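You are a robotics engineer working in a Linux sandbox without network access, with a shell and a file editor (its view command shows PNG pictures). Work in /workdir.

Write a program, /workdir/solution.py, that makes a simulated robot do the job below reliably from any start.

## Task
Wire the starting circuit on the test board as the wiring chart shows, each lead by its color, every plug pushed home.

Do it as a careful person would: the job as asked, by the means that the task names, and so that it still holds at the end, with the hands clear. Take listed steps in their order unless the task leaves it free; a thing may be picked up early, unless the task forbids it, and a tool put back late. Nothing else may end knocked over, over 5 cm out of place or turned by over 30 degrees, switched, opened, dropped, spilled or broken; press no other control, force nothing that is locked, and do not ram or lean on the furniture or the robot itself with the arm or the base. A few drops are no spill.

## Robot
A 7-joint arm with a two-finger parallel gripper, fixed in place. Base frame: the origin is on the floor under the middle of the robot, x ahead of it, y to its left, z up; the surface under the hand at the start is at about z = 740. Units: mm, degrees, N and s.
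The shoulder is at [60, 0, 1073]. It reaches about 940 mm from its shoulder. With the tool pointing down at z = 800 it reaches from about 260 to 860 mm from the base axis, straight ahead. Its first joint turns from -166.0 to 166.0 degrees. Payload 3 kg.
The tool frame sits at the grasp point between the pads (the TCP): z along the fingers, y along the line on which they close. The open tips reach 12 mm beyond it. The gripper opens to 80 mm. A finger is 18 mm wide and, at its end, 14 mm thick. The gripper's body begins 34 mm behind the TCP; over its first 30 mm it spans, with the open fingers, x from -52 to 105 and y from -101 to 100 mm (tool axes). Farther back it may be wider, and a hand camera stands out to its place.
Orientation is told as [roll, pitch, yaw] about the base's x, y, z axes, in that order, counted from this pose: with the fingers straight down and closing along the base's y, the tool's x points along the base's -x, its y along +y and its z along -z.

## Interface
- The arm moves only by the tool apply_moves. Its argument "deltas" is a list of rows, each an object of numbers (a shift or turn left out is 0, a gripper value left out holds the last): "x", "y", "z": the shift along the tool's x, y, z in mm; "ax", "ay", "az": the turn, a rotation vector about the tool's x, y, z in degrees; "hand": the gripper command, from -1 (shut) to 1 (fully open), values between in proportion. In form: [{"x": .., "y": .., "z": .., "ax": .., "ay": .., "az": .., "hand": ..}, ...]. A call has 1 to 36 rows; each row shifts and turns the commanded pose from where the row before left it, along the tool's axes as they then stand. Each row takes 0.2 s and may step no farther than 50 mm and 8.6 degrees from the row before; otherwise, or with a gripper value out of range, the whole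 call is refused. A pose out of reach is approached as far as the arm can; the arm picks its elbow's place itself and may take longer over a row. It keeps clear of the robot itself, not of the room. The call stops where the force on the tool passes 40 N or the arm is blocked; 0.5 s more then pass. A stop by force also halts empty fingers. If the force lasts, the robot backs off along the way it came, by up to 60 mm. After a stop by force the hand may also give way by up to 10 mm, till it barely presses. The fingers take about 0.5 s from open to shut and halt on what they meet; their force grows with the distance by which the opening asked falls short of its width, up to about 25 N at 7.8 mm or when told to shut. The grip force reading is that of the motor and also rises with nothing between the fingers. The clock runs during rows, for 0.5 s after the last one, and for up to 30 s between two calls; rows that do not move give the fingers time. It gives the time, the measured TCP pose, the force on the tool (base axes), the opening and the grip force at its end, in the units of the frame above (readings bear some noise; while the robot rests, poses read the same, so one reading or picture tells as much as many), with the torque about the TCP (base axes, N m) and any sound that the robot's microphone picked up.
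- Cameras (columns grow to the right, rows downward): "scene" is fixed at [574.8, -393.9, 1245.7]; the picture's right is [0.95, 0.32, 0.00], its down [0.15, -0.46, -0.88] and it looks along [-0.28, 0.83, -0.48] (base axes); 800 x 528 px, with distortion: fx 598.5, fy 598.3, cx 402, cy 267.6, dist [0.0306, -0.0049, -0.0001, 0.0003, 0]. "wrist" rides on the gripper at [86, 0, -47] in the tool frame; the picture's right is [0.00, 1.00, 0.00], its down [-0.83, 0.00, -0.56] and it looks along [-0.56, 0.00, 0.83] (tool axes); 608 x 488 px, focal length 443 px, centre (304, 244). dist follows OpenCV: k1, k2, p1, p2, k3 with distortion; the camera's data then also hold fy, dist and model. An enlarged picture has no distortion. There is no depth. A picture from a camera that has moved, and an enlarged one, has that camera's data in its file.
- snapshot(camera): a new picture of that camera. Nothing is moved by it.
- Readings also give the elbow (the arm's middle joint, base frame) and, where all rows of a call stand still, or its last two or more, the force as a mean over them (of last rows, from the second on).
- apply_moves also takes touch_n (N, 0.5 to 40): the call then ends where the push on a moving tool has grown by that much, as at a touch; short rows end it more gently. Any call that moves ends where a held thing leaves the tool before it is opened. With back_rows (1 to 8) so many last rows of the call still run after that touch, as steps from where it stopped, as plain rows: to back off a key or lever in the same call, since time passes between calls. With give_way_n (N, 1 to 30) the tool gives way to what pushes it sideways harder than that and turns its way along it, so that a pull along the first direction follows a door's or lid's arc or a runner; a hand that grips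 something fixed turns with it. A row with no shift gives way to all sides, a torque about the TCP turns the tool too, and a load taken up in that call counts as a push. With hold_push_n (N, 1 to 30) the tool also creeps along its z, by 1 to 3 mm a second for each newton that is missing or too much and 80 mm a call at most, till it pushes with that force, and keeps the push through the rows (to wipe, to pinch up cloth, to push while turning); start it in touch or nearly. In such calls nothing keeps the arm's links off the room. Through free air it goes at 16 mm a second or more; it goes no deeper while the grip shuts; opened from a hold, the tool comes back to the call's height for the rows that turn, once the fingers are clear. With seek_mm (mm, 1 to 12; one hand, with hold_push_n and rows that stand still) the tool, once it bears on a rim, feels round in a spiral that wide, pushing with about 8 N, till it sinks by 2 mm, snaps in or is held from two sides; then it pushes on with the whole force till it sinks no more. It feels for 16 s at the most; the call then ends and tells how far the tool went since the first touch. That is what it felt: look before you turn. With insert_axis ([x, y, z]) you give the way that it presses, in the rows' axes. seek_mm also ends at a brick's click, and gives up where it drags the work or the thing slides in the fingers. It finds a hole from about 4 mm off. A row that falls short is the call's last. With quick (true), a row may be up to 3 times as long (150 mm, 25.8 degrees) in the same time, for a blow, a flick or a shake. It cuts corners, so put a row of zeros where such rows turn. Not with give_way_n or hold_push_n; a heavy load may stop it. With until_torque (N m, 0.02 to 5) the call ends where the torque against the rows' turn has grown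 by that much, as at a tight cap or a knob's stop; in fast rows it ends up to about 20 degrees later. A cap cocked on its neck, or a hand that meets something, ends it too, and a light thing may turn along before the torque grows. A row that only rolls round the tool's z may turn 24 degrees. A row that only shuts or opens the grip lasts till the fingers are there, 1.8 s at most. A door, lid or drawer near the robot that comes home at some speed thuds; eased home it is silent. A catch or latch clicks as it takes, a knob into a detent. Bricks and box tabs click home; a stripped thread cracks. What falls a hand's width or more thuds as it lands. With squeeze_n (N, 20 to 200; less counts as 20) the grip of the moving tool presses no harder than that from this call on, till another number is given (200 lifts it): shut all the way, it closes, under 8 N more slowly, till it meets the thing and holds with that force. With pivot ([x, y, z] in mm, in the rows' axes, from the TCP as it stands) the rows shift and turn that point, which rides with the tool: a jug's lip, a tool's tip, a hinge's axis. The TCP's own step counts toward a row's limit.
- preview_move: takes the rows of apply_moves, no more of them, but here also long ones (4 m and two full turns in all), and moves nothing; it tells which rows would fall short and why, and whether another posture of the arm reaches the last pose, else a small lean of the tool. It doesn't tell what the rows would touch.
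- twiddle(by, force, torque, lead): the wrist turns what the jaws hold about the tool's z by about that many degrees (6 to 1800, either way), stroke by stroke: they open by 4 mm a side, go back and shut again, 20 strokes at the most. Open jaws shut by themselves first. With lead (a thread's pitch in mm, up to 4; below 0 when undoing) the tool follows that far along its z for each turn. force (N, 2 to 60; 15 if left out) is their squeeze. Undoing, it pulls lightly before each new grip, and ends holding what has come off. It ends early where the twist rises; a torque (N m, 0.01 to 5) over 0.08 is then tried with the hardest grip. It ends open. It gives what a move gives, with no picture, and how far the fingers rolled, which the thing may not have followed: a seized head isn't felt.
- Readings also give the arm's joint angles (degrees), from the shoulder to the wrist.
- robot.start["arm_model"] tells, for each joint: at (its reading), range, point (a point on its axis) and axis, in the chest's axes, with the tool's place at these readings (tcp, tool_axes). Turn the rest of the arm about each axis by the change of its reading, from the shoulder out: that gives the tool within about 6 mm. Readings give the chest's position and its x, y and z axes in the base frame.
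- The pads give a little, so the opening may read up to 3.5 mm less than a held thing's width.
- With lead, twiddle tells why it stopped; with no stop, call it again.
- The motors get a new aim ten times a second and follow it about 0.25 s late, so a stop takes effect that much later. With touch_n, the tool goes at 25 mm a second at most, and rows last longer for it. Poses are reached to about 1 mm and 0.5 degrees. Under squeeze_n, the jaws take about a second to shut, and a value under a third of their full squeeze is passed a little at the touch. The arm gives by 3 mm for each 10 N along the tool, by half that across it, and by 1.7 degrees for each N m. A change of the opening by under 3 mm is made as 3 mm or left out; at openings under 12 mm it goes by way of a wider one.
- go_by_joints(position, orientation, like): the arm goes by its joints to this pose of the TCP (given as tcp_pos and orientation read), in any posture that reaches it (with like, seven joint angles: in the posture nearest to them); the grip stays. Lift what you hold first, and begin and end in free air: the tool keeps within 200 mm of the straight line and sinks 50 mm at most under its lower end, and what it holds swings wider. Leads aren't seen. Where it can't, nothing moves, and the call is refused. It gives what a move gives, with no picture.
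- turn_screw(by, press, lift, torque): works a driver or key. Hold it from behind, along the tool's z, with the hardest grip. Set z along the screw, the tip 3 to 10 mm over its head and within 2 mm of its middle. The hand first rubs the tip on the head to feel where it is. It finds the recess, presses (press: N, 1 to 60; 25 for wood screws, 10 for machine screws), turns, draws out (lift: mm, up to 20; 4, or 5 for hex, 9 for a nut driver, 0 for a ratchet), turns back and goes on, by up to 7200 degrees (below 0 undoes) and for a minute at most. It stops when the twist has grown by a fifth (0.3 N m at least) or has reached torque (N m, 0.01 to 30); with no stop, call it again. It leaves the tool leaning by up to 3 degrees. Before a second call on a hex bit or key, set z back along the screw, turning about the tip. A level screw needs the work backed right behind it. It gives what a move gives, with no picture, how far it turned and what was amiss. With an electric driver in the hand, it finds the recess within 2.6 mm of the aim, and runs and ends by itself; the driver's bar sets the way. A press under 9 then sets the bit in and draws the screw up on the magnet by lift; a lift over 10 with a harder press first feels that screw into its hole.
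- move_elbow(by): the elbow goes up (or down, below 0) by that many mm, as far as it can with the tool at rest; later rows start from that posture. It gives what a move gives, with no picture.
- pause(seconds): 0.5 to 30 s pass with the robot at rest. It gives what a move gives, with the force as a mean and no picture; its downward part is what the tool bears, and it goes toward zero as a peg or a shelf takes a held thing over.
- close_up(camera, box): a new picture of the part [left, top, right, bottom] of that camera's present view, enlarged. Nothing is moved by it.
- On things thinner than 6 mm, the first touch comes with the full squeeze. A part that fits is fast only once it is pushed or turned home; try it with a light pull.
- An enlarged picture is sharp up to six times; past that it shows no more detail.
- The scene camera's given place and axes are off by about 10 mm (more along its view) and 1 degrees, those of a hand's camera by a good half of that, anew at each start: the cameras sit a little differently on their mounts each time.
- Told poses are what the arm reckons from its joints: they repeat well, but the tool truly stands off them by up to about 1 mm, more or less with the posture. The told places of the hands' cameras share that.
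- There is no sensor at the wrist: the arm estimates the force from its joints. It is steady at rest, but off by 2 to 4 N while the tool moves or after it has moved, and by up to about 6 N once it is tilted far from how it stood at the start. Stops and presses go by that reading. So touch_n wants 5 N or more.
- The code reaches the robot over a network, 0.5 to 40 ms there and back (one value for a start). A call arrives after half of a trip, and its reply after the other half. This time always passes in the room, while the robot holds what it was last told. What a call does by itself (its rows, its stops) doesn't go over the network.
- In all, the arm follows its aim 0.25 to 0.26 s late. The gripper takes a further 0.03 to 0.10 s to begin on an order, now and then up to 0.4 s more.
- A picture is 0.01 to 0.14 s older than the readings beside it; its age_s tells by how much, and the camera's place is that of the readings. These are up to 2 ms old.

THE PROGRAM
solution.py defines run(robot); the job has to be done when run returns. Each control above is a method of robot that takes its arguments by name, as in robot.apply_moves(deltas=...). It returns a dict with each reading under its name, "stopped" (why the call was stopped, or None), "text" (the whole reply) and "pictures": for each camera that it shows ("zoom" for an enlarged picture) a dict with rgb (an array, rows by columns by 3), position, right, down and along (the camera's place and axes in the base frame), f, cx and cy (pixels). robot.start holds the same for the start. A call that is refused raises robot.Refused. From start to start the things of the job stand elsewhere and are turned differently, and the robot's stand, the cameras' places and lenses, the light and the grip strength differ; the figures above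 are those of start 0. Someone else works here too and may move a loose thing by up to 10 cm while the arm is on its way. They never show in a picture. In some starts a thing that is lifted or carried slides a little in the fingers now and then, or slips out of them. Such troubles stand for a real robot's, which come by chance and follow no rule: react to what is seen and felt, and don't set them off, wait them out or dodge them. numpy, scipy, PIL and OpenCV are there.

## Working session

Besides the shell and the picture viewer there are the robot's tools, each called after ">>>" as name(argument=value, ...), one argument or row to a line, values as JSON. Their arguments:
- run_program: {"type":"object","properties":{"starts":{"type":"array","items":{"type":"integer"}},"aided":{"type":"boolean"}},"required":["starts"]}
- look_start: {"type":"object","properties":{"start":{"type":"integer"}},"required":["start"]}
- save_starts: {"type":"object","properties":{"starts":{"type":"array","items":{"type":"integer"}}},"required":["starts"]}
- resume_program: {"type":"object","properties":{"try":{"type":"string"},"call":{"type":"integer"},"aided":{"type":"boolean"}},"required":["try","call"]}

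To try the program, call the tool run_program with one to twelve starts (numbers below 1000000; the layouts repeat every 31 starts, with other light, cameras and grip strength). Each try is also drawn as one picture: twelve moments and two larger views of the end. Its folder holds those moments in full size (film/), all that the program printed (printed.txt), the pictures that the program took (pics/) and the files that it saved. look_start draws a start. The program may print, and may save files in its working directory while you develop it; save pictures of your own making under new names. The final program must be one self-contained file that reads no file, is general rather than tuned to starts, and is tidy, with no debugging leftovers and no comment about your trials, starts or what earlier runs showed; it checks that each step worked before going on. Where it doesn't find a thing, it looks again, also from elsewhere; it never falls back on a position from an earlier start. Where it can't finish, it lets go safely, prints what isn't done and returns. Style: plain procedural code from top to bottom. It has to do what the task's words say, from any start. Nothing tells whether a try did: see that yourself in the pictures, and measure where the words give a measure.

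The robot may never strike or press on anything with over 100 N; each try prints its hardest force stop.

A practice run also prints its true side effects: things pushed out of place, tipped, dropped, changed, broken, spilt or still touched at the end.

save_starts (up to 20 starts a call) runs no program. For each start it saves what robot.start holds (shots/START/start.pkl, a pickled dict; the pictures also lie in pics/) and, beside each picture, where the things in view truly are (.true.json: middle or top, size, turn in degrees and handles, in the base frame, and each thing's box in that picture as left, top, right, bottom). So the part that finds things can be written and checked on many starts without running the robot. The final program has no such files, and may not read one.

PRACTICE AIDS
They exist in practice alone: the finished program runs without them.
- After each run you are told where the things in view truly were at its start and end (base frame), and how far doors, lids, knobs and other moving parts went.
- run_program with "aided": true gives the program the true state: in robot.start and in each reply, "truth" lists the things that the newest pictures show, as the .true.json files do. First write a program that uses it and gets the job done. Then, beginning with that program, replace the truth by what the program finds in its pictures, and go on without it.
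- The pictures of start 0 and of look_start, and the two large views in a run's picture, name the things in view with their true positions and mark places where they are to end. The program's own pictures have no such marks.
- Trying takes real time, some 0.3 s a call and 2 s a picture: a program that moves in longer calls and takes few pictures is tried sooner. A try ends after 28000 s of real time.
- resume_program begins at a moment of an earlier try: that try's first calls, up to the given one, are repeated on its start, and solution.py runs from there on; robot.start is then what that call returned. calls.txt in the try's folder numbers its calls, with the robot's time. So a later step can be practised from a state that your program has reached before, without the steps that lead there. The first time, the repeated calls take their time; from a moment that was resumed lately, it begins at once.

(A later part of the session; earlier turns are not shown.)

View /workdir/tmp/m1.png

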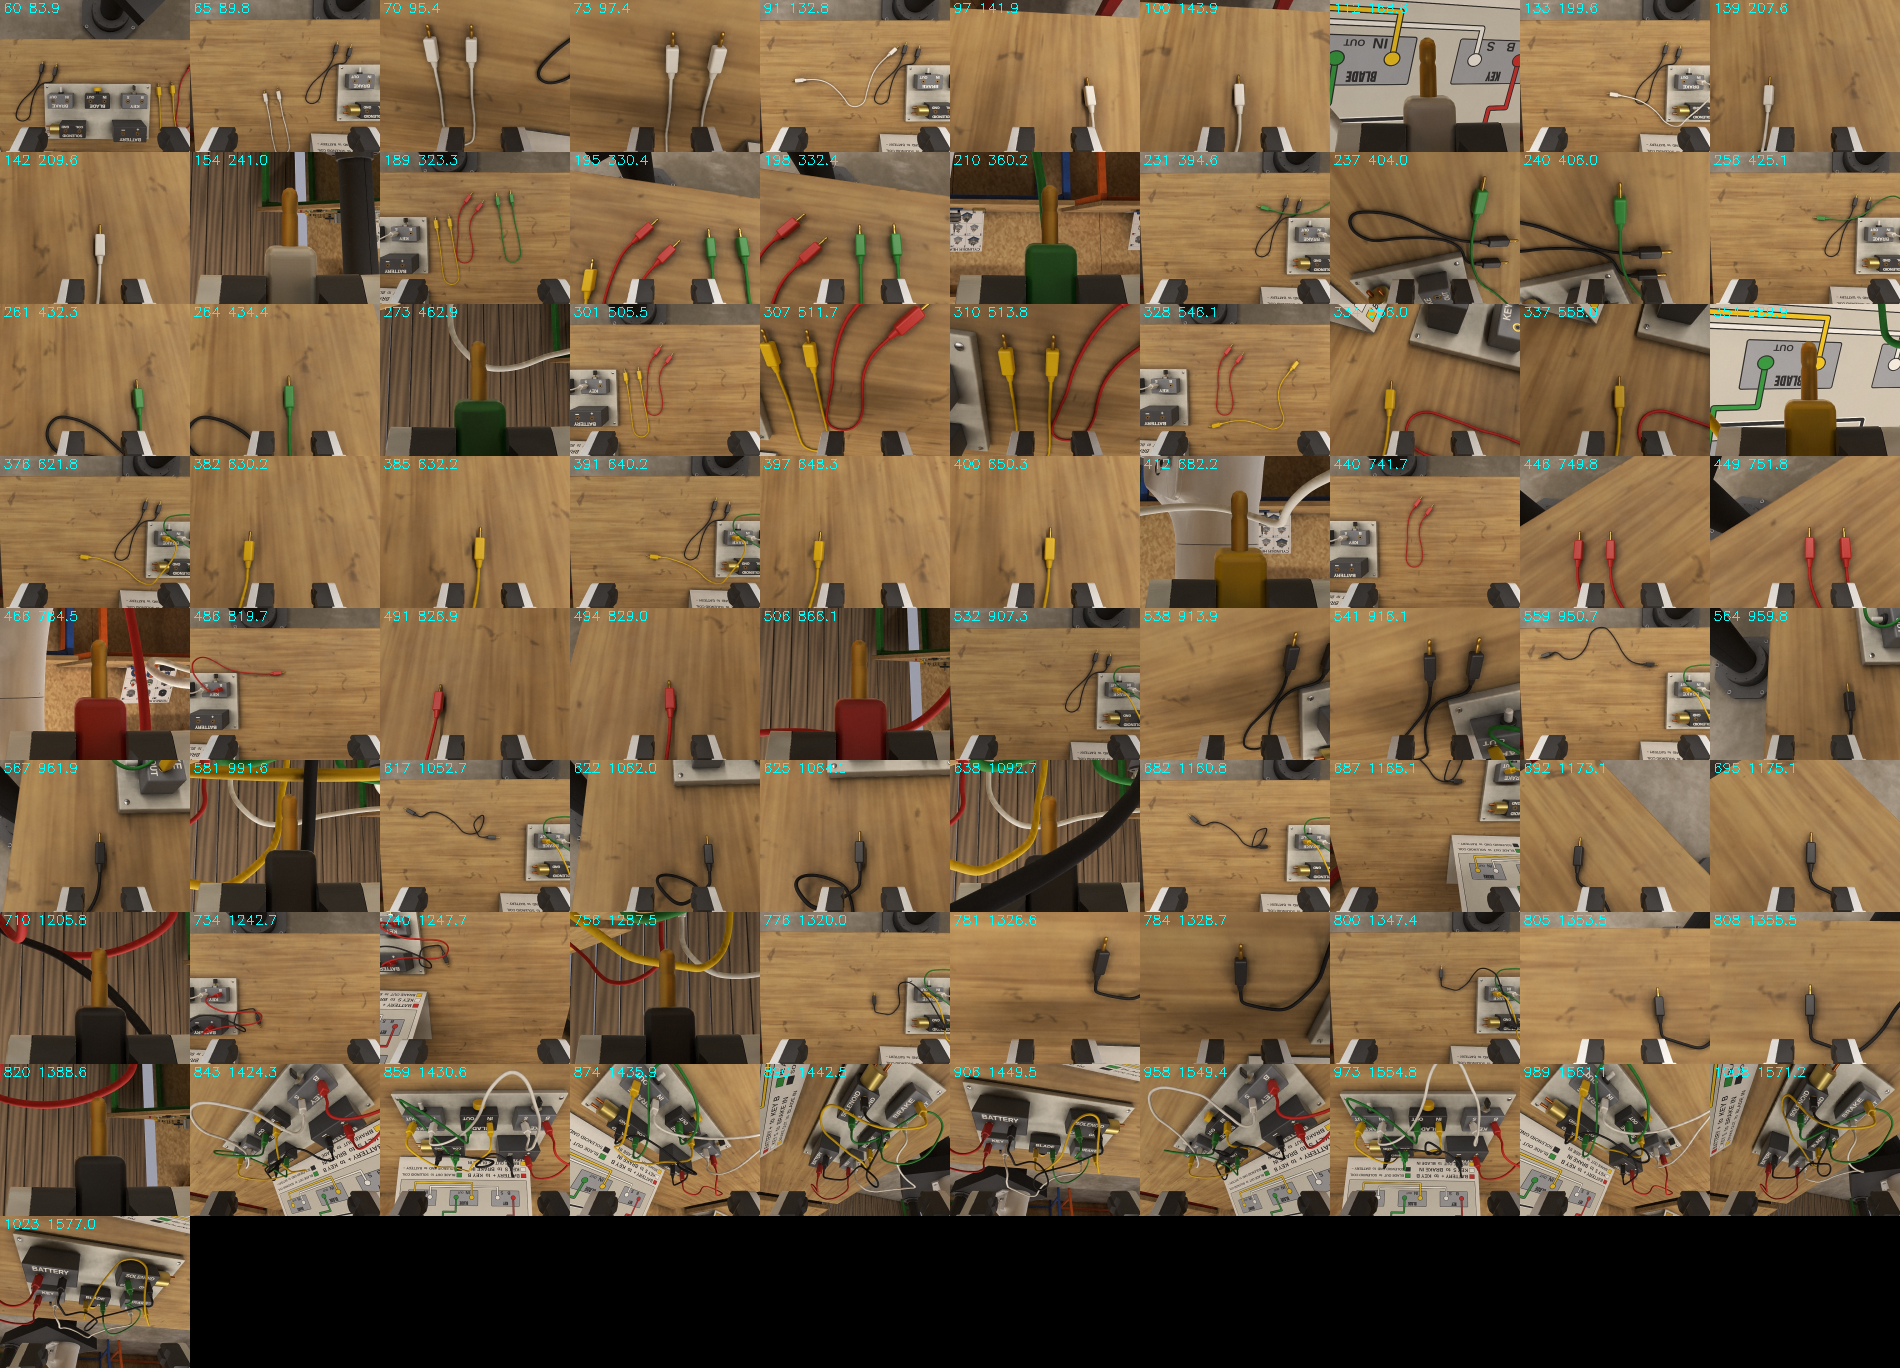

